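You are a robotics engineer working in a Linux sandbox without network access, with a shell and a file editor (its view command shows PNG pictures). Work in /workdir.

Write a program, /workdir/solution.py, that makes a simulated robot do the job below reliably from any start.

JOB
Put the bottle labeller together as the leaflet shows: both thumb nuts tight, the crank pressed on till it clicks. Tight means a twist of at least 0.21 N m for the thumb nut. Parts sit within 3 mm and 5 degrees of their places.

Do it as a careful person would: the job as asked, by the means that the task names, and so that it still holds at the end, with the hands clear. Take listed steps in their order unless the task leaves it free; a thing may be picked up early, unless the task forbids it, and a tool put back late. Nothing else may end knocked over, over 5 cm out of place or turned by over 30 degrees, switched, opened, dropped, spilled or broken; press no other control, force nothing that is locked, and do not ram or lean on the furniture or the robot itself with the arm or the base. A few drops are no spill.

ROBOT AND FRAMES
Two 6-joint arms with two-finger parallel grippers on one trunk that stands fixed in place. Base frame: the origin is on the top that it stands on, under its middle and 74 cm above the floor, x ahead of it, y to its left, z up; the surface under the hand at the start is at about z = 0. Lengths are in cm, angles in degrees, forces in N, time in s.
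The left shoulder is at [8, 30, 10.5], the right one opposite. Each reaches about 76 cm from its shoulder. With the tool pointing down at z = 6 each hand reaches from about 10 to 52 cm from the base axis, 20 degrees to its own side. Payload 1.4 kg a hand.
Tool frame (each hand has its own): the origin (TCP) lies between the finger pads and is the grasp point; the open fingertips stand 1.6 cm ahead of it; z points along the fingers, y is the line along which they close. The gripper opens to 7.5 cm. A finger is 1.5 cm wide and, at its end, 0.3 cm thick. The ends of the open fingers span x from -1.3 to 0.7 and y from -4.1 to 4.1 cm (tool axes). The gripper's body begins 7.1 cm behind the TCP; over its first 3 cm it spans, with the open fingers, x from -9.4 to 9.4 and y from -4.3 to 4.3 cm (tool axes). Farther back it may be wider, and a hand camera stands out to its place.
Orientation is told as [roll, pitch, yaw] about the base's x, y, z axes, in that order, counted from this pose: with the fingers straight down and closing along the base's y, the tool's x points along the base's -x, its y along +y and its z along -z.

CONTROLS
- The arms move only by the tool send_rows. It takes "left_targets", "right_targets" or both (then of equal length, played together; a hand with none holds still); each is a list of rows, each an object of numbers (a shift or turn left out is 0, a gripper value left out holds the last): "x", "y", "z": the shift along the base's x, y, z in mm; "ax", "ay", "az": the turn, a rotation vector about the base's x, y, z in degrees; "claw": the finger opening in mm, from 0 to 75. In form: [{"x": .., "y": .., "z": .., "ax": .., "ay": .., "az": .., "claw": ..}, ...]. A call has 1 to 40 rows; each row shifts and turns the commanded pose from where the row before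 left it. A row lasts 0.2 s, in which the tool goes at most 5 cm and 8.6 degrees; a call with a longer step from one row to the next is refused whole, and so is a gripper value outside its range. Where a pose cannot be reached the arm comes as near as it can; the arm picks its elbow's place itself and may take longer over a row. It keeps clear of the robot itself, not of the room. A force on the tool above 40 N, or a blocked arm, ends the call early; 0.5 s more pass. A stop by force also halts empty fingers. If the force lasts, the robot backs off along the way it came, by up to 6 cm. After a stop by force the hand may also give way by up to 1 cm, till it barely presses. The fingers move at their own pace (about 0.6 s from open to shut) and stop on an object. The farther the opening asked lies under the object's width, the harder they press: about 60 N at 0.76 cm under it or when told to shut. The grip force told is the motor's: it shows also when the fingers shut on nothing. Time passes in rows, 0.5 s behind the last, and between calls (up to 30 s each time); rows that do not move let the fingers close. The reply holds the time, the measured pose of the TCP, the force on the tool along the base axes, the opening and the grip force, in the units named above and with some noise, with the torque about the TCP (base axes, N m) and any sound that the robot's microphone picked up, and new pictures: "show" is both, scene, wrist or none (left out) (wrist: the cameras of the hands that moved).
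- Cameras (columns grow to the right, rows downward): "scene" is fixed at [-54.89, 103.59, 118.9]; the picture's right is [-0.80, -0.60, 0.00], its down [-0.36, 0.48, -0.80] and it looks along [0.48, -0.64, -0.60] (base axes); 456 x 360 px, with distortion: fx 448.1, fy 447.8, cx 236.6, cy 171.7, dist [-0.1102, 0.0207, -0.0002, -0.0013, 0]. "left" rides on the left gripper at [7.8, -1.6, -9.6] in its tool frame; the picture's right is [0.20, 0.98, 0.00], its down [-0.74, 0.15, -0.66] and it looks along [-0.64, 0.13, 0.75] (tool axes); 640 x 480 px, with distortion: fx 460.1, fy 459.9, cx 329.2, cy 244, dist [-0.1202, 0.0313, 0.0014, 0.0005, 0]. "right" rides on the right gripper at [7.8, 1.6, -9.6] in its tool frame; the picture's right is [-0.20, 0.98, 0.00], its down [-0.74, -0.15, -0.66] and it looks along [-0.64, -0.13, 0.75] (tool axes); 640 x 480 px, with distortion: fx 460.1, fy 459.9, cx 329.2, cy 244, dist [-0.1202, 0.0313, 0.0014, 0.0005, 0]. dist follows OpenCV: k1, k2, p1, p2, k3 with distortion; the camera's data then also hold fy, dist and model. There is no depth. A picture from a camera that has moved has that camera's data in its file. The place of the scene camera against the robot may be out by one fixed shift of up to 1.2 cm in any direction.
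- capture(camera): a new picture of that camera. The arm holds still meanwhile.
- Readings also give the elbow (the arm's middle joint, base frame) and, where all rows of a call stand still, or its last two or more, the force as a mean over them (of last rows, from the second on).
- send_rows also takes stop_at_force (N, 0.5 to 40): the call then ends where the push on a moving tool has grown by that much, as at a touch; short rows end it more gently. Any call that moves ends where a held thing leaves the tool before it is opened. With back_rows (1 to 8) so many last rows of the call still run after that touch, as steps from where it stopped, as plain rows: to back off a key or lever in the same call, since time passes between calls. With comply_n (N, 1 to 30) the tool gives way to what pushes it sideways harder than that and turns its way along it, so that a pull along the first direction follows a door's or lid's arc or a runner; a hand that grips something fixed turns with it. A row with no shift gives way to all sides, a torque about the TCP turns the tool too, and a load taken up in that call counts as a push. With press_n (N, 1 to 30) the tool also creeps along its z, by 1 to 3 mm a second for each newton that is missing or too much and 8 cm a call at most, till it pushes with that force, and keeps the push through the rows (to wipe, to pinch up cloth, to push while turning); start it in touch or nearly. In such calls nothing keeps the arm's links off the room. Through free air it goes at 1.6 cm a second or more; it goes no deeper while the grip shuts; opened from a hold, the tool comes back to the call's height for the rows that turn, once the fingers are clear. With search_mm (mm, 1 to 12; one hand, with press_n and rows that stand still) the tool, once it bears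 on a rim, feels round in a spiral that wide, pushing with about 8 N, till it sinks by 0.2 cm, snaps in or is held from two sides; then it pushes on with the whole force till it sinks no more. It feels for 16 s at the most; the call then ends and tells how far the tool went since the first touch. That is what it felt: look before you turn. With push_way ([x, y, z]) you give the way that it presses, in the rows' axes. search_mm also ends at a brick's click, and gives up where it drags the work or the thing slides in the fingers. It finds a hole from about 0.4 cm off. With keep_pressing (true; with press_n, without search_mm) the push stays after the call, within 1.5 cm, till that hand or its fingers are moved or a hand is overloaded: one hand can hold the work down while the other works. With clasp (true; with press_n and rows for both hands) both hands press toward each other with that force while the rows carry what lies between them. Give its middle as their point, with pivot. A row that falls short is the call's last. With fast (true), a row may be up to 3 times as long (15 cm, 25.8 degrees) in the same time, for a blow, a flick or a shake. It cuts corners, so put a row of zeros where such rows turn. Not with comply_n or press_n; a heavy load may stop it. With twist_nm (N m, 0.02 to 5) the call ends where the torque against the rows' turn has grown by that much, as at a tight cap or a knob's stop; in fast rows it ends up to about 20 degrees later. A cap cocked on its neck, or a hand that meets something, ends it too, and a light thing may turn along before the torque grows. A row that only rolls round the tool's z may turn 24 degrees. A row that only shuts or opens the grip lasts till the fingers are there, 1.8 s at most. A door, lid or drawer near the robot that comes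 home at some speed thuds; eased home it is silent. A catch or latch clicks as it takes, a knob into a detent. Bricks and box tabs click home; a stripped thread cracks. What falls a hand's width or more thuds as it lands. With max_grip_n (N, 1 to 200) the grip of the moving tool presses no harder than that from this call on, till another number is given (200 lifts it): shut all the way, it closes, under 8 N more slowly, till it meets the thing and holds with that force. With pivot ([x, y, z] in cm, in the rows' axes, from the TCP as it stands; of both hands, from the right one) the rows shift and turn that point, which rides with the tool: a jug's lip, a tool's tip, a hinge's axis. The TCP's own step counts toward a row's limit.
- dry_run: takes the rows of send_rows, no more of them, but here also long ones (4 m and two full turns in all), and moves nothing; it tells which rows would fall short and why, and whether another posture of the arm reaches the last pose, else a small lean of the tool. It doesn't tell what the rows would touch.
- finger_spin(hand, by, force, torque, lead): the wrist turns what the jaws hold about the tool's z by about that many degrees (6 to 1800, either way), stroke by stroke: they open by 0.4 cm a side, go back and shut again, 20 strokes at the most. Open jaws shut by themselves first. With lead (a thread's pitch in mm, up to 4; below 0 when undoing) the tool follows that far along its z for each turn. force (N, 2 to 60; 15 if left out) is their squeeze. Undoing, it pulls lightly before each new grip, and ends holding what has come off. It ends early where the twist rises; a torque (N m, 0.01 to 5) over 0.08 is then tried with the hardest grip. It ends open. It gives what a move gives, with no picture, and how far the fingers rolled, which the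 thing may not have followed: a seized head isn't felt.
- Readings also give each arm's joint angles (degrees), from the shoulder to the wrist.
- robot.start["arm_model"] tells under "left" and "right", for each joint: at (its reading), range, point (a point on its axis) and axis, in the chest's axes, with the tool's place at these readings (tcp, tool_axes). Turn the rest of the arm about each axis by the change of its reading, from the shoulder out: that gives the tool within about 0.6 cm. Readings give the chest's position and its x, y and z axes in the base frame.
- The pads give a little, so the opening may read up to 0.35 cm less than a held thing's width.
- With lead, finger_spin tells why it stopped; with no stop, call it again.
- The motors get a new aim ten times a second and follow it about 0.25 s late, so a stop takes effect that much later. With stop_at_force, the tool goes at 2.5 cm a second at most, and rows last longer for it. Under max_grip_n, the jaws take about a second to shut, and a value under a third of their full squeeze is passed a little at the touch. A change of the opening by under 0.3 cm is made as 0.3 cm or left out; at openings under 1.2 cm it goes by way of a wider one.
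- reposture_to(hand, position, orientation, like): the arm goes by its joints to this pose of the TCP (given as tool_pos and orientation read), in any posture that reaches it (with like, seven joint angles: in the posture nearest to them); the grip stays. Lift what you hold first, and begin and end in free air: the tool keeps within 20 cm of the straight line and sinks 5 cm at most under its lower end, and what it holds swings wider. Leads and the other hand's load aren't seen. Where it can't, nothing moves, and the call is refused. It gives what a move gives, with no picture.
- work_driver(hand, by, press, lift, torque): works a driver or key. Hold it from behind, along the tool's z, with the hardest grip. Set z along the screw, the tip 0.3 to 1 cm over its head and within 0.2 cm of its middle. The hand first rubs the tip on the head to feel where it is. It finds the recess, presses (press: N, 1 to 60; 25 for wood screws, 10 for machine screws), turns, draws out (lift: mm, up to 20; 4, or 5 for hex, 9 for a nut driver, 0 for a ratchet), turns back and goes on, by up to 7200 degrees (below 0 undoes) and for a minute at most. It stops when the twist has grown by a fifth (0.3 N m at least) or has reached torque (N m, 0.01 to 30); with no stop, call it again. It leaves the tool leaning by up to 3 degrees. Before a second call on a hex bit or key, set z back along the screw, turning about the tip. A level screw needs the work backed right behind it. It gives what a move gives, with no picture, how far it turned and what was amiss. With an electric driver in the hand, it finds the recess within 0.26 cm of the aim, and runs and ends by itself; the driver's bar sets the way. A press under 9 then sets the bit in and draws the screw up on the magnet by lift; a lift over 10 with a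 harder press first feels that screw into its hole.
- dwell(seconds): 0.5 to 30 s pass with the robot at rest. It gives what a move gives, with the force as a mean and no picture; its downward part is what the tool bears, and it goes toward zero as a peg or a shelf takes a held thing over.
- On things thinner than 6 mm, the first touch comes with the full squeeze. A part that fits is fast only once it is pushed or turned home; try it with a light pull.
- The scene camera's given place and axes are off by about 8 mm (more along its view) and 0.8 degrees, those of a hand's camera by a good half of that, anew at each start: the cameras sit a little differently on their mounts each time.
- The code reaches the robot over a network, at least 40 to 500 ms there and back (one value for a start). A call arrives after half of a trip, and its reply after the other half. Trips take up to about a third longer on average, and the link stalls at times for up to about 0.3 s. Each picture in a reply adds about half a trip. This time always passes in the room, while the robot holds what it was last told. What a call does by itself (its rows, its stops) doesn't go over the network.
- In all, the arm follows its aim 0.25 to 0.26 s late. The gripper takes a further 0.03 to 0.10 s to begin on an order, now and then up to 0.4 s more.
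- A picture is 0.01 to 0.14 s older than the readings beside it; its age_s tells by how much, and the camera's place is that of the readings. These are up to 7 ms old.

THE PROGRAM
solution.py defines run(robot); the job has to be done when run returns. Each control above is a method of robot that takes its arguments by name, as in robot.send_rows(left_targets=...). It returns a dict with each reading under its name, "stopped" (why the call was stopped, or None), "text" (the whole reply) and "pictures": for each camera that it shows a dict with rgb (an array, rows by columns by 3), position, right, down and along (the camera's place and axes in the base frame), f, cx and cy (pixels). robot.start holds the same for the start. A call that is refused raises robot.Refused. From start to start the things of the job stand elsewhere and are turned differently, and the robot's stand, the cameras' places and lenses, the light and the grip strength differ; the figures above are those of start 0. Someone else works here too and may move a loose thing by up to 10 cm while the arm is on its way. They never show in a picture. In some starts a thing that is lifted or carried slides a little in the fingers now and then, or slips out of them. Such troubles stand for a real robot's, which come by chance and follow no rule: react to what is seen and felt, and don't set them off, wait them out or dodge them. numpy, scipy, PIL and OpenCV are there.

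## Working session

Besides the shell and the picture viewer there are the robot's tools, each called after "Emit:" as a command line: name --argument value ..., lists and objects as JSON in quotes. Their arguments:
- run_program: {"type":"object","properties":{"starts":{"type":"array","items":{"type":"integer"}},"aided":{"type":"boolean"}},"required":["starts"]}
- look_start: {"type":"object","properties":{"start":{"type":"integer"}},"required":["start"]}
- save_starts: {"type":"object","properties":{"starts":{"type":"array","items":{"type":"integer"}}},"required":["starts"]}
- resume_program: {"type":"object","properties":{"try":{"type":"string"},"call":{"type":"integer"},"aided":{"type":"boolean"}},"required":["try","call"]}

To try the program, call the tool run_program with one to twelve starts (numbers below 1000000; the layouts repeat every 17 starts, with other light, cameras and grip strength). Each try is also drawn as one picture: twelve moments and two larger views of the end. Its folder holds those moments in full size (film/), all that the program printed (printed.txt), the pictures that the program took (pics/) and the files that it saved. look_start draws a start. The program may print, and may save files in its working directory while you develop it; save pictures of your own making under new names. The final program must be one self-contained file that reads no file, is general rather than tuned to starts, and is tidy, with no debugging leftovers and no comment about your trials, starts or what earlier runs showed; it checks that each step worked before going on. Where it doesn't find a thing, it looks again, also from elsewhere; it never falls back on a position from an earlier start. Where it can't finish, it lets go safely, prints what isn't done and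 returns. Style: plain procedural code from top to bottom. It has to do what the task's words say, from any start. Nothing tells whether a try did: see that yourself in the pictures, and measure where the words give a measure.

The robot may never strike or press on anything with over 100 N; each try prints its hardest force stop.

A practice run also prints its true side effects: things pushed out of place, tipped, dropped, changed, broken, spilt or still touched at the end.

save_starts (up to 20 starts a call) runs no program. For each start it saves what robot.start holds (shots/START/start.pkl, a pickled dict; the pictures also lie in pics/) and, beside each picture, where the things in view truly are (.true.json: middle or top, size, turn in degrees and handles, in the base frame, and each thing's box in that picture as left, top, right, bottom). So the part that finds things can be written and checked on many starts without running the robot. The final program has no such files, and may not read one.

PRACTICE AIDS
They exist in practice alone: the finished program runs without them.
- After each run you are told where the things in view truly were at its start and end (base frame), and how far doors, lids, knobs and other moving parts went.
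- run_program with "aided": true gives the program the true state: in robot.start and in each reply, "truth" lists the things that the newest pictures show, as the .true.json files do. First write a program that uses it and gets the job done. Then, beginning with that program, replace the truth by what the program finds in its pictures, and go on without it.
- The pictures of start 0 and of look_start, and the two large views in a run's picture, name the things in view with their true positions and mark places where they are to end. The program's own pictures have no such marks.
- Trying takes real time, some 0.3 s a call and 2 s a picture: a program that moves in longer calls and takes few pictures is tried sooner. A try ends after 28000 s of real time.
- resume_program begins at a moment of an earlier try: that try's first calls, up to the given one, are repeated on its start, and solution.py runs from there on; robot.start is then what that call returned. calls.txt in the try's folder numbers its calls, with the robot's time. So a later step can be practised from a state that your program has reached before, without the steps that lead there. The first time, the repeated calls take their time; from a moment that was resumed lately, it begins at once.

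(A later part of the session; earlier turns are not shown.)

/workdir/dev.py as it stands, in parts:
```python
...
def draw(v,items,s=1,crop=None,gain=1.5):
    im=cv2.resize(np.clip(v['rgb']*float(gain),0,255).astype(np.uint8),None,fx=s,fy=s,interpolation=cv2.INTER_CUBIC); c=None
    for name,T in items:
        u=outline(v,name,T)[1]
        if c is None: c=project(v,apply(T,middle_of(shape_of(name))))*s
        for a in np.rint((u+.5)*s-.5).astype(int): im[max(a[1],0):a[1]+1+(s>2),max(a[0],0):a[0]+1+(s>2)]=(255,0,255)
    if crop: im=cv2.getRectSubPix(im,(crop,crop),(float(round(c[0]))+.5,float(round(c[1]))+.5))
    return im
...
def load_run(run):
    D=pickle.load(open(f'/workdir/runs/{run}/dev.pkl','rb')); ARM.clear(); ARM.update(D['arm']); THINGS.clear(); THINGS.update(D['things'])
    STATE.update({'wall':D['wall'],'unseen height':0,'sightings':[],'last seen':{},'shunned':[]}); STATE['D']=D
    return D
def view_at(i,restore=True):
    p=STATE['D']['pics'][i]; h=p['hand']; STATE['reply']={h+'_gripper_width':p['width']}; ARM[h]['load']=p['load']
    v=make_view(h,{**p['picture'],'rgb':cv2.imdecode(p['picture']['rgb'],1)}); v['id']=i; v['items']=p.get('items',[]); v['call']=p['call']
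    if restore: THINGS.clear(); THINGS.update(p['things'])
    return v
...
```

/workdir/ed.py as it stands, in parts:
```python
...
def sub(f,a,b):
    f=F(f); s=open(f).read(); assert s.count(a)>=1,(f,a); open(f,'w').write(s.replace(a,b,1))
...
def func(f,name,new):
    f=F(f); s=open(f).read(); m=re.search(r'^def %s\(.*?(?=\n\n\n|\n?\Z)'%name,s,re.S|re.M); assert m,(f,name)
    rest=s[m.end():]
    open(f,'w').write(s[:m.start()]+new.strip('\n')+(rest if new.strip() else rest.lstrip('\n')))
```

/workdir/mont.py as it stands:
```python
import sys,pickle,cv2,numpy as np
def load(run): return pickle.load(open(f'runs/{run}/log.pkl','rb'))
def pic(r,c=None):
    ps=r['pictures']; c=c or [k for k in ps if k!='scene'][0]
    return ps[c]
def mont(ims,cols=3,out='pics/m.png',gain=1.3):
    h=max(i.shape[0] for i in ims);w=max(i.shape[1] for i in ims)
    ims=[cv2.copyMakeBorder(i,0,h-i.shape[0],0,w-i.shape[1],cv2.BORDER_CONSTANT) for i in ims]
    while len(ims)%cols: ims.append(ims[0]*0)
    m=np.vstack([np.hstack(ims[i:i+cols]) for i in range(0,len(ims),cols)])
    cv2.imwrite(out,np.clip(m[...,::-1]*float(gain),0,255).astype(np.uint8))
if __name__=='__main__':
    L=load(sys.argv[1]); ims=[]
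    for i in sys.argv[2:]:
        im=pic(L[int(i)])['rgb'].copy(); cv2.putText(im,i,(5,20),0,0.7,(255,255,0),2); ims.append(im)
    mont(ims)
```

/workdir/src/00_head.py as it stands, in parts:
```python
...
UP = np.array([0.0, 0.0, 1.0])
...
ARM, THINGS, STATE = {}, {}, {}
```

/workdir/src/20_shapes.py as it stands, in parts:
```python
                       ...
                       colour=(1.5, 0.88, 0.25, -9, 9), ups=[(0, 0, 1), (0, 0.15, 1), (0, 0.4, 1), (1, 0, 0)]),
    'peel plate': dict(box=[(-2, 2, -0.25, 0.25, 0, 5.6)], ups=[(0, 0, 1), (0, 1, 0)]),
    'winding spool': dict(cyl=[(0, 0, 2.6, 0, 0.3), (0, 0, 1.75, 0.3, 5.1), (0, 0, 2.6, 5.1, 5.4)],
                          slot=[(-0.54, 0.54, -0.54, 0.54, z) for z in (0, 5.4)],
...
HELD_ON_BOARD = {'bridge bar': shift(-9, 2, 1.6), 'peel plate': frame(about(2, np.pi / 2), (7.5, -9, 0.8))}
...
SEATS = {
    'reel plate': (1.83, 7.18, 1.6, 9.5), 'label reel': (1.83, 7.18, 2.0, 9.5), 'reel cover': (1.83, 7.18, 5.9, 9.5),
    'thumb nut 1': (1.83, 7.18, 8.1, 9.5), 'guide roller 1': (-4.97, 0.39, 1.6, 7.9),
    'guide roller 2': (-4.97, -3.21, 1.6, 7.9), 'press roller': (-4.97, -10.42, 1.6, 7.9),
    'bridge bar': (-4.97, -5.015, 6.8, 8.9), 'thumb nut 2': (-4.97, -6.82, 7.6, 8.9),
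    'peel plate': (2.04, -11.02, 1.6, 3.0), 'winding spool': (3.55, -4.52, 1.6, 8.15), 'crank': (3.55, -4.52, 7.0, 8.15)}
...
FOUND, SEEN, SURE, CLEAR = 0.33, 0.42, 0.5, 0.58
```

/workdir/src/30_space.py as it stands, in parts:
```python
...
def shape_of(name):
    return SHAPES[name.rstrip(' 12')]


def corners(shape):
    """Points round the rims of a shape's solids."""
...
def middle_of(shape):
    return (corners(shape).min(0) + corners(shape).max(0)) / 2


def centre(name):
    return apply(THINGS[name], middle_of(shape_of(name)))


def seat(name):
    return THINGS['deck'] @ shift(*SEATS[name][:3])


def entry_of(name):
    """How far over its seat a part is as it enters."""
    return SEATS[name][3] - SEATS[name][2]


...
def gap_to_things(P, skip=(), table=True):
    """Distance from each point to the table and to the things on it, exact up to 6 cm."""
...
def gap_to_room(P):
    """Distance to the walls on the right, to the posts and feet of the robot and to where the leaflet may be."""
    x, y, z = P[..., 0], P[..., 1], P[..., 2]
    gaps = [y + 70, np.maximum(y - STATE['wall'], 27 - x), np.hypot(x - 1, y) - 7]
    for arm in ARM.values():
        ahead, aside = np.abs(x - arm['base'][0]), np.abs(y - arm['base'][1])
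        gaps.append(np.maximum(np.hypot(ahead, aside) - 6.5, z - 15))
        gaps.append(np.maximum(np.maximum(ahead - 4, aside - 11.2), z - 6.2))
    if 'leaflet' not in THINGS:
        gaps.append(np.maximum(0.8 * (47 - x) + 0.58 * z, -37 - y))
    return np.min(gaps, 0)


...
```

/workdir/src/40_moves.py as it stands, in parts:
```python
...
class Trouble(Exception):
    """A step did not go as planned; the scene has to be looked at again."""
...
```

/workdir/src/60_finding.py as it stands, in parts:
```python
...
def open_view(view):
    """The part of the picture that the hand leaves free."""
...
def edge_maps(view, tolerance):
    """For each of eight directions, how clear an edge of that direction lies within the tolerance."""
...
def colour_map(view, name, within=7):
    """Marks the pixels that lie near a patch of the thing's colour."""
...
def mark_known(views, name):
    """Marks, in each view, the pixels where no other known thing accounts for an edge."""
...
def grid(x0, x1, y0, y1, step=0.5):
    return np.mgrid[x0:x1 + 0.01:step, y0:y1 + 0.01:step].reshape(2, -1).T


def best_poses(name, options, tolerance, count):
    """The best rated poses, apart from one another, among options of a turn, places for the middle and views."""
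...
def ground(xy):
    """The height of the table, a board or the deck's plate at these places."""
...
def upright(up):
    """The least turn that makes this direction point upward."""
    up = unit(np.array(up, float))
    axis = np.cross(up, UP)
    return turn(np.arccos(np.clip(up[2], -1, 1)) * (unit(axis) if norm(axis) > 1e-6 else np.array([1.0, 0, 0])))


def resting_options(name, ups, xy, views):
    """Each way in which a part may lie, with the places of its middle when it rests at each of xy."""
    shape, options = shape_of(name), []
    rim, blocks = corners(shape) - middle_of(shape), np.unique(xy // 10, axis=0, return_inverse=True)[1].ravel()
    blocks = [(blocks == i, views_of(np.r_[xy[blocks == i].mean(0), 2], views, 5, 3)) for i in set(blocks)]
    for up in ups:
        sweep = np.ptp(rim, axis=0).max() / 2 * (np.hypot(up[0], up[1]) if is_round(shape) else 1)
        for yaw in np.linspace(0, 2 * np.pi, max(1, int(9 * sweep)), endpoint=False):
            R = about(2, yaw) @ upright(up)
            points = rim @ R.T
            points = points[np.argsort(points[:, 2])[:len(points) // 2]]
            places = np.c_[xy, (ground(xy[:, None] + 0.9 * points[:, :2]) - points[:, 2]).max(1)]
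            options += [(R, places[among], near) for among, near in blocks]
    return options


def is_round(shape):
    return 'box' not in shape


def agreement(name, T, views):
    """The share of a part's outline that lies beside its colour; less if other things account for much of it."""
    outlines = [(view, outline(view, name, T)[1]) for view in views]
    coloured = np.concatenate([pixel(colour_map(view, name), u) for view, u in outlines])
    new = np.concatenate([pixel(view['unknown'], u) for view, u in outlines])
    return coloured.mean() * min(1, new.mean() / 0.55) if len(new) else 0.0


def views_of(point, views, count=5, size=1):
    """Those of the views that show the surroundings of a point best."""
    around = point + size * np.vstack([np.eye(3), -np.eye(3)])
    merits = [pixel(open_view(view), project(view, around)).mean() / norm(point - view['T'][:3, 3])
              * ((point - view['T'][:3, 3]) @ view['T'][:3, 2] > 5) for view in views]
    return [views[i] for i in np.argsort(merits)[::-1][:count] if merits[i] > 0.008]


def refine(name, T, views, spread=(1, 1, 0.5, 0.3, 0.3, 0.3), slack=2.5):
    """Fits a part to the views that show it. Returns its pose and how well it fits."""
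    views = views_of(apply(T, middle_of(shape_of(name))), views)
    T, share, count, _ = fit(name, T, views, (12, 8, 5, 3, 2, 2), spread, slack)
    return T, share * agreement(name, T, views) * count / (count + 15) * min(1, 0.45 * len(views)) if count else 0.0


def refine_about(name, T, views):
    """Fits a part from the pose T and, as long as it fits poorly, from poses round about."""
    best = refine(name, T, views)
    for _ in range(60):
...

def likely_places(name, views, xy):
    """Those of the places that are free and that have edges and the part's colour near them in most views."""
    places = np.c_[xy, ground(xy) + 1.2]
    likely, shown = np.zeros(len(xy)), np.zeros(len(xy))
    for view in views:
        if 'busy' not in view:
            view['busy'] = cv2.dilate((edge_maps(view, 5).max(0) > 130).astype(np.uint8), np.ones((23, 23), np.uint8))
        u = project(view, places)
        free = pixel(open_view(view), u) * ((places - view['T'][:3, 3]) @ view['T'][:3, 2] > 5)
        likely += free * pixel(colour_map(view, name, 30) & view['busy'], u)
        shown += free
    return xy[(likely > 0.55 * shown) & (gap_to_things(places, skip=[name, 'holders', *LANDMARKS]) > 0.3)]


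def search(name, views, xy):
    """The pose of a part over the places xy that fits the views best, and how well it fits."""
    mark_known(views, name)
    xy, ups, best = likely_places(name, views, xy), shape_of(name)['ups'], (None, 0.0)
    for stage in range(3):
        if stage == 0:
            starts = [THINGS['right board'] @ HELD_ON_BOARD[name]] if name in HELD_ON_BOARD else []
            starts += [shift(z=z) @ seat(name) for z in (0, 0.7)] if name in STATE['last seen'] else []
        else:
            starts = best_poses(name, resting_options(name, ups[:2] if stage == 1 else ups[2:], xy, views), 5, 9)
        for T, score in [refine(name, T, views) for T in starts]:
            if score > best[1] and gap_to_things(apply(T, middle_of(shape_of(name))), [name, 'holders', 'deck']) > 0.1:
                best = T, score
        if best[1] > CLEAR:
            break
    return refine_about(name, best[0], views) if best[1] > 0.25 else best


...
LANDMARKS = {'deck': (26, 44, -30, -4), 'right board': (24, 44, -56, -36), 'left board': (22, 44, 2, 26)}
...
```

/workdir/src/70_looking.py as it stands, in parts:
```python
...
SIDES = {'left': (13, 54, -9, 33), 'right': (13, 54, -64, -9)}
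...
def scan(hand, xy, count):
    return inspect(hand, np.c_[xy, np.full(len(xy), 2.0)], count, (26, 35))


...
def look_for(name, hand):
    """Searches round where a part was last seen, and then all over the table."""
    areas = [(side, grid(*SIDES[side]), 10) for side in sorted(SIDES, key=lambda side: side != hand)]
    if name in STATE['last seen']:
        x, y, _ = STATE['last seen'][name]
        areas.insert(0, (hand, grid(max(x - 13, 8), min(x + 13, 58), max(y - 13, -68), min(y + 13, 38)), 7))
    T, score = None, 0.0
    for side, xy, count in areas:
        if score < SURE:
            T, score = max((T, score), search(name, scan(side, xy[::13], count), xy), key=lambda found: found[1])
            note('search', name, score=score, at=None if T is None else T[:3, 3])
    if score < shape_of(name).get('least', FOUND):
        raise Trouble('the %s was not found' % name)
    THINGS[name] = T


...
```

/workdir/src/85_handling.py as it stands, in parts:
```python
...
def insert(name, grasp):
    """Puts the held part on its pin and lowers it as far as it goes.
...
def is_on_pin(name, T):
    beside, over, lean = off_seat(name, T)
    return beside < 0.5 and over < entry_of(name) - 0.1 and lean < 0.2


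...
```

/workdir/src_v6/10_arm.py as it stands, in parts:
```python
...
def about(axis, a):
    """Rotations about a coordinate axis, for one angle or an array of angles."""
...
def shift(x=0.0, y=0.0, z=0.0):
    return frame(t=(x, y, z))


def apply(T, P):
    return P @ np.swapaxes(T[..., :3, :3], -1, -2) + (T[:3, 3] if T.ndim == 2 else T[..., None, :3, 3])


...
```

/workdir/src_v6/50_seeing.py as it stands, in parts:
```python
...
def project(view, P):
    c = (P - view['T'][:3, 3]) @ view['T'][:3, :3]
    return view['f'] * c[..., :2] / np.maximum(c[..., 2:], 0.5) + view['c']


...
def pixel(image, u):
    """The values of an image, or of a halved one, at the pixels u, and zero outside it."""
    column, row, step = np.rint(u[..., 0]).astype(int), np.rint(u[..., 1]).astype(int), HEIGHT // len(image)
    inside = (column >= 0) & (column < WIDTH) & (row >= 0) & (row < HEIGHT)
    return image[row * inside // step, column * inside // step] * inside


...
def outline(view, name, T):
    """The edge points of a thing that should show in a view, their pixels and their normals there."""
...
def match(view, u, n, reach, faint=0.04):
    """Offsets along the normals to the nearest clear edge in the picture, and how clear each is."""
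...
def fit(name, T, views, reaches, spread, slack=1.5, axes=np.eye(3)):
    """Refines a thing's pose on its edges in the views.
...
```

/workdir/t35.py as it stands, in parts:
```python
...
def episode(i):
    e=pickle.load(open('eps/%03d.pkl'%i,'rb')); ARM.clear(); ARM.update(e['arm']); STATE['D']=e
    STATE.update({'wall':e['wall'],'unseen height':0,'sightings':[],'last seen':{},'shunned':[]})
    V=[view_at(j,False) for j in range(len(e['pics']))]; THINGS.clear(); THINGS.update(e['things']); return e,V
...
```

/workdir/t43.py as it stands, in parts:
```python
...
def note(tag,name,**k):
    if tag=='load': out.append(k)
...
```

View /workdir/pics/m.png

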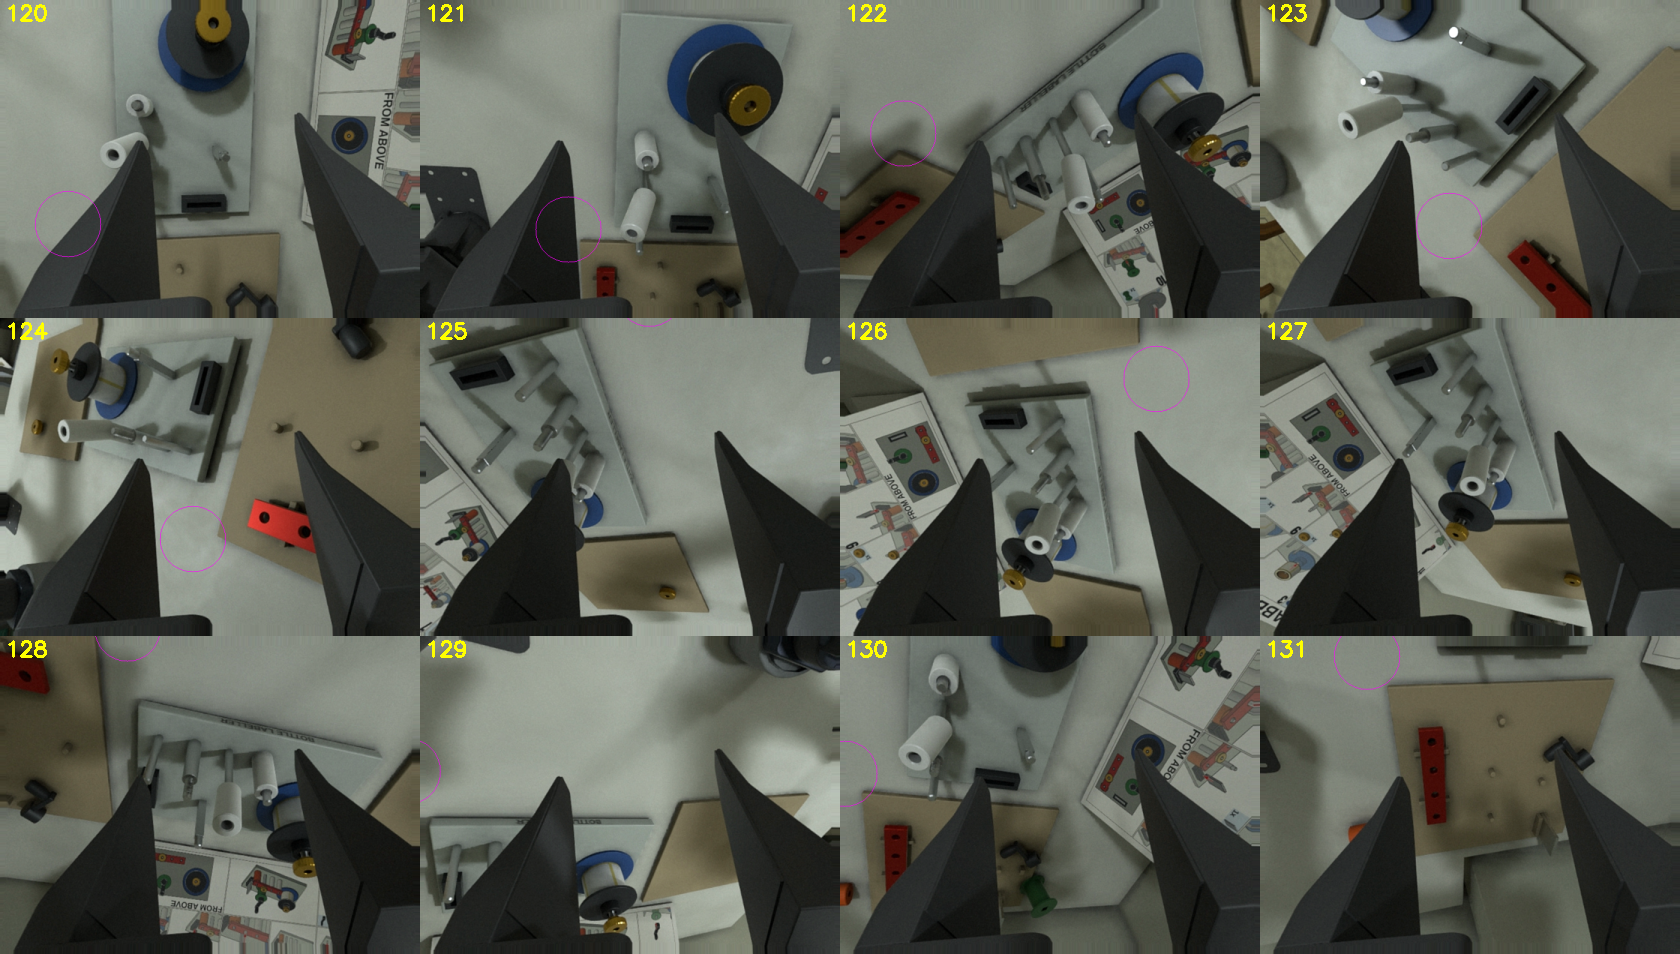

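```bash
cd /workdir; python t38.py 020_start523 right 894 895 915 936; grep -h "robot's body\|meet" runs/0*/log.txt | cut -c1-160 | sort | uniq -c | sort -rn | head; grep -l "meet" runs/0*/log.txt; python - <<'E'
from dev import *
D=load_run('020_start523'); print(ARM['right']['base'],ARM['left']['base'])
E
```

```text
wall -65.62707908344228
894 capture q [ 63. -37. 154.  27. -23. -24.] aim [ 63. -36. 154.  27. -23. -25.] tcp [11.9 -9.2  4.2] z [-0.09  0.64 -0.76] F [0.2, 0.0, -0.3] {'room': 0.1, 'peel plate': 2.3, 'table': 2.6}
    links [[-0.2, -42.2, 31.7], [10.9, -20.4, 25.8], [12.8, -16.6, 19.7]] cam [ 12.2 -21.    6.1]
895 send_rows q [ 63. -36. 154.  27. -23. -25.] aim [ 63. -36. 154.  27. -23. -25.] tcp [11.9 -9.2  3.9] z [-0.1   0.63 -0.77] F [0.1, 0.8, 0.7] {'room': 0.2, 'peel plate': 2.0, 'table': 2.3}
    links [[-0.1, -41.9, 32.0], [11.1, -20.2, 25.6], [13.0, -16.5, 19.4]] cam [ 12.3 -21.    5.9]
915 send_rows q [ 59. -33. 154.  27. -27. -26.] aim [ 59. -33. 154.  27. -27. -26.] tcp [12.3 -9.2  3.6] z [-0.13  0.63 -0.76] F [0.2, -0.2, 0.3] {'room': 0.5, 'peel plate': 1.6, 'table': 1.8}
    links [[-0.3, -40.5, 32.8], [12.1, -19.8, 25.3], [14.2, -16.4, 19.0]] cam [ 12.6 -21.    5.5]
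936 send_rows q [ 63. -33. 153.  27. -22. -25.] aim [ 63. -33. 153.  27. -22. -25.] tcp [12.1 -9.2  3.5] z [-0.09  0.61 -0.79] F [-0.5, 0.3, -0.3] {'room': 0.3, 'peel plate': 1.7, 'table': 1.9}
    links [[0.4, -41.1, 32.6], [11.3, -19.5, 25.5], [13.1, -16.0, 19.3]] cam [ 12.4 -20.9   5.9]
      1 1244 ! {'right hand out of reach, approached as far as the arm can': "row 1 (row 1: the arm would meet the robot's body; short by 0.4 cm and 0.0 degrees)"}
      1 1223 ! {'right hand out of reach, approached as far as the arm can': "row 1 (row 1: the arm would meet the robot's body; short by 0.3 cm and 0.0 degrees)"}
      1 1202 ! {'right hand out of reach, approached as far as the arm can': "row 2 (row 2: the arm would meet the robot's body; short by 0.3 cm and 0.0 degrees)"}
      1 1181 ! {'right hand out of reach, approached as far as the arm can': "row 1 (row 1: the arm would meet the robot's body; short by 0.4 cm and 0.0 degrees)"}
      1 1161 ! {'right hand out of reach, approached as far as the arm can': "row 1 (row 1: the arm would meet the robot's body; short by 0.4 cm and 0.0 degrees)"}
      1  936 ! {'right hand out of reach, approached as far as the arm can': "row 1 (row 1: the arm would meet the robot's body; short by 0.5 cm and 0.0 degrees)"}
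      1  915 ! {'right hand out of reach, approached as far as the arm can': "row 1 (row 1: the arm would meet the robot's body; short by 0.4 cm and 0.0 degrees)"}
      1  895 ! {'right hand out of reach, approached as far as the arm can': "row 2 (row 2: the arm would meet the robot's body; short by 0.3 cm and 0.0 degrees)"}
      1  551 ! {'right hand out of reach, approached as far as the arm can': "row 9 (row 9: the arm would meet the robot's body; short by 0.4 cm and 1.0 degrees)"}
      1  547 ! {'right hand out of reach, approached as far as the arm can': "row 6 (row 6: the arm would meet the robot's body; short by 1.5 cm and 3.0 degrees)"}
runs/014_start102/log.txt
runs/017_start312/log.txt
runs/017_start314/log.txt
runs/017_start316/log.txt
runs/020_start523/log.txt
[  6.01 -30.    10.51] [ 6.01 30.   10.51]
```

View /workdir/start0/pics/000_scene.png

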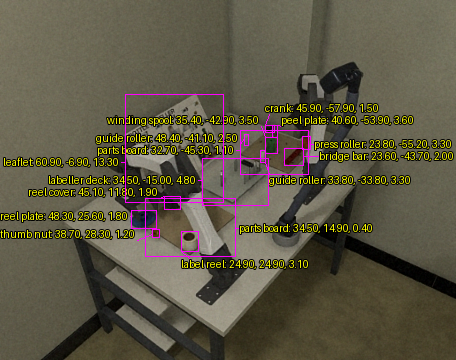

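```bash
cd /workdir; cp -r src src_v7; cat ed.py; cat > e1.py <<'E'
from ed import *
sub('30',"np.maximum(np.maximum(ahead - 4, aside - 11.2), z - 6.2)","np.maximum(np.maximum(ahead - 4.9, aside - 11.8), z - 6.8)")
sub('20',"ups=[(0, 0, 1), (0, 1, 0)]),","\n                       ups=[(0, 0, 1), (0, 1, 0), (1, 0, 0), (0.35, 1, 0), (0, 1, 0.35), (0, 1, 1)]),")
sub('20',"0, 5.6)], \n","0, 5.6)],\n")
func('60','resting_options','''def resting_options(name, ups, spots, views):
    """Each way in which a part may lie, with the places of its middle when it rests at each of the spots."""
    shape, options, xy = shape_of(name), [], spots[:, :2]
    rim, blocks = corners(shape) - middle_of(shape), np.unique(spots // (10, 10, 4), axis=0, return_inverse=True)[1]
    blocks = [blocks.ravel() == i for i in np.unique(blocks)]
    blocks = [(among, views_of(spots[among].mean(0) + 2 * UP, views, 5, 3)) for among in blocks]
    for up in ups:
        sweep = np.ptp(rim, axis=0).max() / 2 * (np.hypot(up[0], up[1]) if is_round(shape) else 1)
        for yaw in np.linspace(0, 2 * np.pi, max(1, int(9 * sweep)), endpoint=False):
            R = about(2, yaw) @ upright(up)
            points = rim @ R.T
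            points = points[np.argsort(points[:, 2])[:len(points) // 2]]
            places = np.c_[xy, (ground(xy[:, None] + 0.9 * points[:, :2]) - points[:, 2]).max(1) + spots[:, 2]]
            options += [(R, places[among], near) for among, near in blocks]
    return options
''')
func('60','likely_places','''def likely_spots(name, views, xy, lifts):
    """The spots (x, y, lift over the ground) that are free and have edges and the part's colour near them."""
    spots = np.c_[np.tile(xy, (len(lifts), 1)), np.repeat(lifts, len(xy))]
    places = spots + (ground(spots[:, :2]) + 1.2)[:, None] * UP
    likely, shown = np.zeros(len(spots)), np.zeros(len(spots))
    for view in views:
        if 'busy' not in view:
            view['busy'] = cv2.dilate((edge_maps(view, 5).max(0) > 130).astype(np.uint8), np.ones((23, 23), np.uint8))
        u = project(view, places)
        free = pixel(open_view(view), u) * ((places - view['T'][:3, 3]) @ view['T'][:3, 2] > 5)
        likely += free * pixel(colour_map(view, name, 30) & view['busy'], u)
        shown += free
    free, borne = gap_to_things(places, [name, 'holders', *LANDMARKS]) > 0.3, gap_to_things(places, [name]) < 2.5
    return spots[(likely > 0.55 * shown) & free & borne]
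''')
func('60','search','''def search(name, views, xy):
    """The pose of a part over the places xy that fits the views best, and how well it fits.

    A part that has fallen may also be on its pin, or on top of other things.
    """
    mark_known(views, name)
    ups, best, fallen = shape_of(name)['ups'], (None, 0.0), name in STATE['last seen']
    starts = [THINGS['right board'] @ HELD_ON_BOARD[name]] if name in HELD_ON_BOARD else []
    starts += [shift(z=z) @ seat(name) for z in (0, 0.7, entry_of(name) - 0.3) if fallen]
    for ways, lifts in [(ups[:2], [0]), (ups[2:], [0])] + [(ups, np.arange(1, 9, 0.8))] * fallen:
        best = max([best] + [refine(name, T, views) for T in starts], key=lambda found: found[1])
        if best[1] > CLEAR:
            return best
        starts = best_poses(name, resting_options(name, ways, likely_spots(name, views, xy, lifts), views), 5, 9)
    best = max([best] + [refine(name, T, views) for T in starts], key=lambda found: found[1])
    return refine_about(name, best[0], views) if best[1] > 0.25 else best
''')
func('60','refine','''def refine(name, T, views, spread=(1, 1, 0.5, 0.3, 0.3, 0.3), slack=2.5):
    """Fits a part to the views that show it. Returns its pose and how well it fits; less inside other things."""
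    views = views_of(apply(T, middle_of(shape_of(name))), views)
    T, share, count, _ = fit(name, T, views, (12, 8, 5, 3, 2, 2), spread, slack)
    middle = apply(T, middle_of(shape_of(name)))
    gap = gap_to_things(middle, [name, 'holders', 'deck'], table=False)
    gap = min(gap, middle[2] - (ground(middle[None, :2])[0] or -0.5))
    share *= np.clip(1 + gap / 0.35, 0.2, 1) * count / (count + 15) * min(1, 0.45 * len(views))
    return T, share * agreement(name, T, views)
''')
sub('70',"grid(max(x - 13, 8), min(x + 13, 58)","grid(max(x - 13, 6), min(x + 13, 58)")
sub('70',"areas = [(side, grid(*SIDES[side]), 10) for side","areas = [(side, grid(6, *SIDES[side][1:]), 11) for side")
E
python e1.py; cat > t67.py <<'E'
from dev import *
import time
for run,name,a,b,seen in (('020_start518','guide roller 2',509,532,(29.9,-18.6,13)),('020_start515','peel plate',729,752,(41,-46,9)),('020_start515','peel plate',758,772,(42,-59,0)),('020_start518','press roller',809,829,(27,-31,9))):
    D=load_run(run); ids=[i for i,p in enumerate(D['pics']) if a<p['call']<=b]; V=[view_at(i) for i in ids]; THINGS.pop(name,None)
    STATE['last seen'][name]=np.array(seen); x,y,_=seen; t=time.time()
    T,s=search(name,V,grid(max(x-13,6),x+13,y-13,y+13) if name!='press roller' else grid(6,54,-64,-9)); print(run,name,len(V),round(s,2),apply(T,middle_of(shape_of(name))),T[2,:3],'%.0fs'%(time.time()-t))
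E
python t67.py
```

```text
import re
def sub(f,a,b):
    f=F(f); s=open(f).read(); assert s.count(a)>=1,(f,a); open(f,'w').write(s.replace(a,b,1))
def F(f):
    import glob; return glob.glob('/workdir/src/%s*.py'%f)[0]
def func(f,name,new):
    f=F(f); s=open(f).read(); m=re.search(r'^def %s\(.*?(?=\n\n\n|\n?\Z)'%name,s,re.S|re.M); assert m,(f,name)
    rest=s[m.end():]
    open(f,'w').write(s[:m.start()]+new.strip('\n')+(rest if new.strip() else rest.lstrip('\n')))
020_start518 guide roller 2 7 0.65 [ 29.35 -18.66   9.94] [ 0.24 -0.15  0.96] 15s
020_start515 peel plate 7 0.52 [ 42.42 -60.14   0.98] [-0.02  1.   -0.02] 23sTraceback (most recent call last):
  File "/workdir/t67.py", line 6, in <module>
    T,s=search(name,V,grid(max(x-13,6),x+13,y-13,y+13) if name!='press roller' else grid(6,54,-64,-9)); print(run,name,len(V),round(s,2),apply(T,middle_of(shape_of(name))),T[2,:3],'%.0fs'%(time.time()-t))
        ~~~~~~^^^^^^^^^^^^^^^^^^^^^^^^^^^^^^^^^^^^^^^^^^^^^^^^^^^^^^^^^^^^^^^^^^^^^^^^^^^^^^^^^^^^^^^^
  File "/workdir/src/60_finding.py", line 213, in search
    best = max([best] + [refine(name, T, views) for T in starts], key=lambda found: found[1])
                         ~~~~~~^^^^^^^^^^^^^^^^
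  File "/workdir/src/60_finding.py", line 172, in refine
    return T, share * agreement(name, T, views)
                      ~~~~~~~~~^^^^^^^^^^^^^^^^
  File "/workdir/src/60_finding.py", line 151, in agreement
    coloured = np.concatenate([pixel(colour_map(view, name), u) for view, u in outlines])
ValueError: need at least one array to concatenate
```

```bash
cd /workdir; cat > e1.py <<'E'
from ed import *
func('60','agreement','''def agreement(name, T, views):
    """The share of a part's outline that lies beside its colour; less if its clear edges are those of other things."""
    coloured, clear, new = [], 1.0, 0.0
    for view in views:
        _, u, n = outline(view, name, T)
        if len(u):
            found = match(view, u, n, 3)[1]
            coloured += list(pixel(colour_map(view, name), u))
            clear, new = clear + found.sum(), new + found @ pixel(view['unknown'], u)
    return np.mean(coloured) * min(1, new / clear / 0.55) if coloured else 0.0
''')
E
python e1.py; python t67.py; cat t37.py
```

```text
020_start518 guide roller 2 7 0.65 [ 29.35 -18.66   9.94] [ 0.24 -0.15  0.96] 16s
020_start515 peel plate 7 0.38 [ 31.9  -32.94   2.51] [-0.    0.02  1.  ] 21s
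020_start515 peel plate 7 0.49 [ 31.94 -67.47   0.33] [-0.01  1.    0.  ] 18s
020_start518 press roller 10 0.68 [ 11.44 -28.58   1.51] [ 1.    0.   -0.01] 1s
from t35 import *
for i in range(int(sys.argv[1]),len(glob.glob('eps/*')),2):
    e,V=episode(i); t=time.process_time(); out=[]
    def rep(name,T,s,ref):
        c=None if T is None else apply(T,middle_of(shape_of(name)))
        return '%s %.2f%s'%(name[:1]+name.split()[-1][:2],s,'' if c is None else ' %.1f'%norm(c-ref) if ref is not None and norm(c-ref)<3 else ' @%s'%c.round().tolist())
    if e['kind']=='survey':
        old={n:centre(n) for n in SEATS if n in THINGS}
        for n in SEATS: THINGS.pop(n,None)
        for name in sorted(SEATS, key=lambda part: ('guide' in part, 'crank' in part)):
            hand=side_of(name); T,s=search(name,[v for v in V if v['hand']==hand],grid(*SIDES[hand]))
            if s>FOUND: THINGS[name]=T
            ref=min((c for n,c in old.items() if n[:5]==name[:5]),key=lambda c:norm(c-centre(name)) if name in THINGS else 0)
            out.append(rep(name,T,s,ref))
        out.append('| none:'); old=THINGS.pop('guide roller 2'); THINGS['guide roller 21']=old
        T,s=search('guide roller 2',[v for v in V if v['hand']=='right'],grid(*SIDES['right'])); out.append(rep('guide roller 2',T,s,None))
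    else:
        name=e['name']; STATE['last seen'][name]=0; at=np.array([float(x) for x in e['at'].strip('[]').split()])
        x,y=at[:2]; T,s=search(name,V,grid(max(x - 13, 8), min(x + 13, 58), max(y - 13, -68), min(y + 13, 38))); out.append(rep(name,T,s,at)+' was %.2f after %s'%(e['score'],e['after']))
    print(i,e['run'][-3:],'%.0fs'%(time.process_time()-t),'; '.join(out),flush=True)
```

```bash
cd /workdir; cat > e1.py <<'E'
from ed import *
func('70','look_for','''def update_parts(views, xy):
    """Finds anew those of the parts over the places xy that the views do not show where they were."""
    for name in SEATS:
        if name in THINGS and norm(xy - centre(name)[:2], axis=1).min() < 1 and not is_on_pin(name, THINGS[name]):
            mark_known(views, name)
            if refine(name, THINGS[name], views)[1] < FOUND:
                T, score = search(name, views, xy[norm(xy - centre(name)[:2], axis=1) < 12])
                note('update', name, score=score, at=None if T is None else T[:3, 3])
                if score > SURE:
                    THINGS[name] = T


def look_for(name, hand):
    """Searches round where a part was last seen, and then all over the table."""
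    areas = [(side, grid(6, *SIDES[side][1:]), 11) for side in sorted(SIDES, key=lambda side: side != hand)]
    if name in STATE['last seen']:
        x, y, _ = STATE['last seen'][name]
        areas.insert(0, (hand, grid(max(x - 13, 6), min(x + 13, 58), max(y - 13, -68), min(y + 13, 38)), 7))
    T, score = None, 0.0
    for side, xy, count in areas:
        if score < SURE:
            views = scan(side, xy[::13], count)
            update_parts(views, xy)
            T, score = max((T, score), search(name, views, xy), key=lambda found: found[1])
            note('search', name, score=score, at=None if T is None else T[:3, 3])
    if score < shape_of(name).get('least', FOUND):
        raise Trouble('the %s was not found' % name)
    THINGS[name] = T
''')
E
python e1.py; sed -i 's/^    T,s=search(name,V,grid(max(x-13,6),x+13,y-13,y+13) if name!=.press roller. else grid(6,54,-64,-9));/    xy=grid(max(x-13,6),x+13,y-13,y+13) if name!="press roller" else grid(6,54,-64,-9); update_parts(V,xy); T,s=search(name,V,xy);/; s/^import time/import time,dev; dev.note=print/' t67.py; python t67.py; (python t37.py 0 > /tmp/a0 & python t37.py 1 > /tmp/a1; wait; sort -n /tmp/a0 /tmp/a1 | cut -c1-230)
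```

```text
020_start518 guide roller 2 7 0.65 [ 29.35 -18.66   9.94] [ 0.24 -0.15  0.96] 16s
0 102 54s rpl 0.68 0.0; lre 0.77 0.0; rco 0.78 0.0; t1 0.62 0.3; pro 0.70 0.0; bba 0.65 0.1; t2 0.66 0.3; ppl 0.62 0.0; wsp 0.68 0.0; ccr 0.59 0.7; g1 0.65 0.1; g2 0.60 0.2; | none:; g2 0.43 @[54.0, -61.0, 2.0]
1 102 1s rpl 0.74 1.1 was 0.75 after 0.71
2 102 2s t2 0.61 0.7 was 0.68 after 0.4
3 102 3s ccr 0.65 2.9 was 0.65 after 0.58
4 104 42s rpl 0.71 0.0; lre 0.78 0.0; rco 0.80 0.0; t1 0.76 0.1; pro 0.79 0.1; bba 0.72 0.0; t2 0.70 0.1; ppl 0.69 0.0; wsp 0.74 0.0; ccr 0.69 0.0; g1 0.67 0.2; g2 0.67 0.1; | none:; g2 0.38 @[54.0, -61.0, 1.0]
5 104 1s rpl 0.75 1.1 was 0.76 after 0.74
6 104 3s bba 0.79 0.4 was 0.79 after 0.64
7 107 63s rpl 0.80 0.0; lre 0.79 0.0; rco 0.77 0.0; t1 0.71 0.1; pro 0.72 0.1; bba 0.69 0.0; t2 0.69 0.1; ppl 0.57 0.6; wsp 0.66 0.0; ccr 0.60 0.0; g1 0.62 0.1; g2 0.59 0.1; | none:; g2 0.46 @[35.0, -64.0, 3.0]
8 109 47s rpl 0.77 0.0; lre 0.64 0.0; rco 0.72 0.0; t1 0.66 0.1; pro 0.79 0.1; bba 0.71 0.0; t2 0.59 0.0; ppl 0.66 0.0; wsp 0.74 0.0; ccr 0.67 0.0; g1 0.65 0.2; g2 0.77 0.1; | none:; g2 0.41 @[43.0, -58.0, 1.0]
9 109 2s pro 0.81 2.5 was 0.84 after 0.7
10 111 45s rpl 0.79 0.0; lre 0.78 0.0; rco 0.80 0.0; t1 0.73 0.1; pro 0.71 0.1; bba 0.66 0.0; t2 0.70 0.0; ppl 0.60 0.0; wsp 0.69 0.0; ccr 0.67 0.0; g1 0.66 0.1; g2 0.64 0.0; | none:; g2 0.43 @[46.0, -58.0, 2.0]
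11 115 62s rpl 0.77 0.0; lre 0.84 0.0; rco 0.80 0.0; t1 0.73 0.1; pro 0.80 0.1; bba 0.72 0.0; t2 0.72 0.1; ppl 0.58 0.0; wsp 0.70 0.0; ccr 0.70 0.0; g1 0.76 0.1; g2 0.70 0.1; | none:; g2 0.40 @[45.0, -64.0, 1.0]
12 115 2s rco 0.81 1.1 was 0.82 after 0.76
13 307 80s rpl 0.78 0.0; lre 0.73 0.0; rco 0.79 0.0; t1 0.67 0.1; pro 0.67 0.1; bba 0.62 0.0; t2 0.65 0.1; ppl 0.53 @[29.0, -64.0, 3.0]; wsp 0.57 0.0; ccr 0.67 0.0; g1 0.63 0.1; g2 0.60 0.1; | none:; g2 0.35 @[47.0, -59.0, 3.0]
14 307 3s bba 0.62 0.4 was 0.61 after 0.72
15 308 45s rpl 0.61 0.0; lre 0.74 0.0; rco 0.76 0.0; t1 0.66 0.0; pro 0.77 0.1; bba 0.72 0.0; t2 0.61 0.0; ppl 0.67 0.0; wsp 0.74 0.0; ccr 0.68 0.0; g1 0.68 0.1; g2 0.66 0.1; | none:; g2 0.37 @[42.0, -61.0, 1.0]
16 309 57s rpl 0.79 0.1; lre 0.80 0.0; rco 0.81 0.0; t1 0.73 0.1; pro 0.70 0.1; bba 0.67 0.0; t2 0.69 0.1; ppl 0.65 0.0; wsp 0.69 0.0; ccr 0.64 0.1; g1 0.60 @[46.0, -55.0, 3.0]; g2 0.69 0.1; | none:; g2 0.45 @[32.0, -61.0, 1.0]
17 309 2s lre 0.81 2.2 was 0.81 after 0.74
18 309 2s g1 0.60 2.6 was 0.71 after 0.59
19 309 10s g2 0.45 2.6 was 0.55 after 0.29
20 309 19s g2 0.32 @[30.0, -26.0, 2.0] was 0.51 after 0.36
21 309 18s g2 0.45 @[57.0, -27.0, 4.0] was 0.44 after 0.29
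22 309 14s g2 0.24 @[40.0, -13.0, 3.0] was 0.49 after 0.4
23 310 82s rpl 0.67 0.0; lre 0.77 0.0; rco 0.80 0.0; t1 0.73 0.1; pro 0.70 0.1; bba 0.67 0.0; t2 0.70 0.1; ppl 0.56 0.1; wsp 0.70 0.0; ccr 0.59 0.1; g1 0.68 0.0; g2 0.68 0.1; | none:; g2 0.42 @[38.0, -30.0, 1.0]
24 310 1s t1 0.69 0.8 was 0.76 after 0.67
25 310 18s g1 0.56 2.5 was 0.57 after 0.56
26 311 65s rpl 0.75 0.0; lre 0.71 0.0; rco 0.74 0.0; t1 0.68 0.0; pro 0.75 0.1; bba 0.73 0.0; t2 0.63 0.0; ppl 0.58 0.0; wsp 0.71 0.0; ccr 0.64 0.0; g1 0.63 0.2; g2 0.65 0.1; | none:; g2 0.49 @[37.0, -64.0, 2.0]
27 312 47s rpl 0.71 0.0; lre 0.78 0.0; rco 0.79 0.0; t1 0.67 0.1; pro 0.73 0.0; bba 0.68 0.0; t2 0.63 0.1; ppl 0.61 0.0; wsp 0.71 0.0; ccr 0.64 0.1; g1 0.62 0.1; g2 0.59 0.1; | none:; g2 0.41 @[32.0, -63.0, 2.0]
28 314 55s rpl 0.73 0.0; lre 0.67 0.0; rco 0.72 0.0; t1 0.67 0.0; pro 0.73 0.0; bba 0.66 0.0; t2 0.61 0.1; ppl 0.62 0.0; wsp 0.64 0.0; ccr 0.65 0.0; g1 0.59 0.1; g2 0.65 0.1; | none:; g2 0.39 @[44.0, -59.0, 1.0]
29 314 2s pro 0.64 2.5 was 0.67 after 0.63
30 316 86s rpl 0.76 0.0; lre 0.66 0.0; rco 0.72 0.0; t1 0.67 0.0; pro 0.68 0.2; bba 0.67 0.0; t2 0.63 0.0; ppl 0.57 0.0; wsp 0.65 0.0; ccr 0.62 0.1; g1 0.61 0.1; g2 0.71 0.1; | none:; g2 0.40 @[54.0, -63.0, 2.0]
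31 316 1s t1 0.60 0.8 was 0.67 after 0.62
32 316 2s t1 0.63 0.7 was 0.67 after 0.6
33 316 23s g2 0.53 2.6 was 0.59 after 0.55
34 316 1s t2 0.60 0.7 was 0.64 after 0.55
35 317 54s rpl 0.66 0.0; lre 0.76 0.0; rco 0.73 0.0; t1 0.70 0.1; pro 0.72 0.1; bba 0.73 0.0; t2 0.65 0.0; ppl 0.73 0.0; wsp 0.68 0.0; ccr 0.62 @[43.0, -49.0, 2.0]; g1 0.70 0.0; g2 0.67 0.2; | none:; g2 0.37 @[36.0, -63.0, 2.0]
36 317 2s lre 0.70 2.1 was 0.74 after 0.77
37 317 2s g2 0.68 2.5 was 0.70 after 0.66
38 317 2s g2 0.68 2.5 was 0.70 after 0.73
39 317 2s g2 0.70 2.5 was 0.70 after 0.62
40 317 2s g2 0.71 2.5 was 0.73 after 0.6
41 317 3s ccr 0.69 2.8 was 0.68 after 0.57Traceback (most recent call last):
  File "/workdir/t67.py", line 6, in <module>
    xy=grid(max(x-13,6),x+13,y-13,y+13) if name!="press roller" else grid(6,54,-64,-9); update_parts(V,xy); T,s=search(name,V,xy); print(run,name,len(V),round(s,2),apply(T,middle_of(shape_of(name))),T[2,:3],'%.0fs'%(time.time()-t))
                                                                                        ~~~~~~~~~~~~^^^^^^
  File "/workdir/src/70_looking.py", line 184, in update_parts
    note('update', name, score=score, at=None if T is None else T[:3, 3])
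    ~~~~^^^^^^^^^^^^^^^^^^^^^^^^^^^^^^^^^^^^^^^^^^^^^^^^^^^^^^^^^^^^^^^^^
TypeError: print() got an unexpected keyword argument 'score'
```

```bash
cd /workdir; sed -i 's/dev.note=print/dev.note=lambda *a,**k: print(a,k)/' t67.py; python t67.py; cat t35.py | head -30; grep -h "found peel\|found crank" runs/017_start307/log.txt runs/017_start317/log.txt; grep -h "locate peel" runs/017_start307/log.txt | head -3;  grep -h "plan peel" runs/017_start307/log.txt | head -3
```

```text
020_start518 guide roller 2 7 0.65 [ 29.35 -18.66   9.94] [ 0.24 -0.15  0.96] 22s
('update', 'winding spool') {'score': np.float64(0.6642252404291658), 'at': array([ 34.55, -38.72,   0.82])}
020_start515 peel plate 7 0.76 [ 37.54 -42.32   2.85] [ 1.   -0.01 -0.06] 13s
020_start515 peel plate 7 0.49 [ 31.94 -67.46   0.34] [-0.01  1.    0.  ] 26s
020_start518 press roller 10 0.68 [ 11.44 -28.58   1.51] [ 1.    0.   -0.01] 4s
from dev import *
import sys,time
def episode(i):
    e=pickle.load(open('eps/%03d.pkl'%i,'rb')); ARM.clear(); ARM.update(e['arm']); STATE['D']=e
    STATE.update({'wall':e['wall'],'unseen height':0,'sightings':[],'last seen':{},'shunned':[]})
    V=[view_at(j,False) for j in range(len(e['pics']))]; THINGS.clear(); THINGS.update(e['things']); return e,V
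def novel(view,name):
    mask=np.ones((HEIGHT,WIDTH),np.uint8)
    for other,T in THINGS.items():
        if other==name: continue
        u=np.rint(outline(view,other,T)[1]).astype(np.int32)
        if other=='leaflet' and len(u)>2:
            P=apply(T,np.c_[grid(0,32,-21,21,1.5),np.zeros(22*29)]); P=P[(P-view['T'][:3,3])@view['T'][:3,2]>3]
            if len(P)>2: cv2.fillConvexPoly(mask,cv2.convexHull(np.clip(project(view,P),-3000,3000).astype(np.int32)),0)
        for a in u: cv2.circle(mask,(int(a[0]),int(a[1])),4,0,-1)
    return mask
def core(shape):
    pts=[]
    for x,y,r,z0,z1 in shape.get('cyl',[]):
        for z in np.linspace(z0,z1,8)[1:-1]: pts.append(circle(x,y,.65*r,z,.5)[:,:3])
    for b in shape.get('box',[]):
        pts.append(np.stack(np.meshgrid(*[np.linspace(b[2*i],b[2*i+1],6)[1:-1] for i in range(3)]),-1).reshape(-1,3))
    return np.vstack(pts)
def feats(name,T,views):
    views=views_of(apply(T,middle_of(shape_of(name))),views)
    T,share,count,_=fit(name,T,views,(12,8,5,3,2,2),(1,1,.5,.3,.3,.3),2.5)
    if not count: return T,None
    nov,col,plain,ch=[],[],[],[]
    for v in views:
        _,u,n=outline(v,name,T)
  57    134 found peel plate score=0.62 at=[41.54 -53.76 3.54]
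  57    134 found crank score=0.65 at=[37.90 -43.83 1.67]
  57    136 found peel plate score=0.74 at=[37.75 -56.96 3.50]
  57    136 found crank score=0.38 at=[35.12 -32.45 2.05]
 960   1835 locate peel plate score=0.56 moved=[0.1 0.2 3.7 1.3 1.3 0.0] pic139
1007   1911 locate peel plate score=0.58 moved=[-1.4 -2.2 -3.8 -0.6 0.8 1.3] pic145
 960   1835 plan peel plate hand=right final=True costs=[0.22 0.29 0.50] tilts=[24.00 24.00] at=[41.55 -53.74 3.91]
```

```bash
cd /workdir; cat > t68.py <<'E'
from t35 import *
name='peel plate'; ims=[]
for i in (13,7,23,30):
    e,V=episode(i); V=[v for v in V if v['hand']=='right']
    for n in ('peel plate','winding spool','crank','guide roller 1','guide roller 2'): THINGS.pop(n,None)
    mark_known(V,name)
    T0=THINGS['right board']@HELD_ON_BOARD[name]
    for tag,(T,s) in (('held',refine(name,T0,V)),('search',search(name,V,grid(*SIDES['right'])))):
        c=apply(T,middle_of(shape_of(name))); vs=views_of(c,V); _,share,count,_=fit(name,T,vs,(3,2,2),(1,1,.5,.3,.3,.3),2.5)
        print(i,tag,round(s,2),c,'share %.2f count %d agree %.2f'%(share,count,agreement(name,T,vs)),len(vs),'gap',gap_to_things(c,[name,'holders','deck'],table=False).round(2),'room',gap_to_room(c).round(1))
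        if i==13: ims+=[draw(v,[(name,T)],2,340,1.3) for v in vs]+[np.zeros((340,340,3),np.uint8)]*(5-len(vs))
mont(ims,5,gain=1)
E
python t68.py
```

```text
13 held 0.51 [ 41.54 -53.74   3.52] share 0.63 count 525 agree 0.82 5 gap 2.72 room 6.9
13 search 0.53 [ 28.73 -64.05   3.21] share 0.62 count 209 agree 1.00 2 gap 6.03 room -1.7
7 held 0.51 [ 39.18 -59.18   3.51] share 0.65 count 483 agree 0.79 4 gap 2.71 room 6.3
7 search 0.53 [ 39.19 -59.19   3.49] share 0.66 count 467 agree 0.82 4 gap 2.69 room 6.3
23 held 0.52 [ 41.9  -53.51   3.57] share 0.63 count 543 agree 0.83 5 gap 2.77 room 10.3
23 search 0.58 [ 41.96 -53.46   3.44] share 0.63 count 500 agree 0.95 5 gap 2.64 room 10.4
30 held 0.55 [ 41.85 -53.49   3.47] share 0.62 count 502 agree 0.90 5 gap 2.67 room 6.5
30 search 0.58 [ 41.82 -53.58   3.44] share 0.60 count 505 agree 0.89 5 gap 2.64 room 6.4
```

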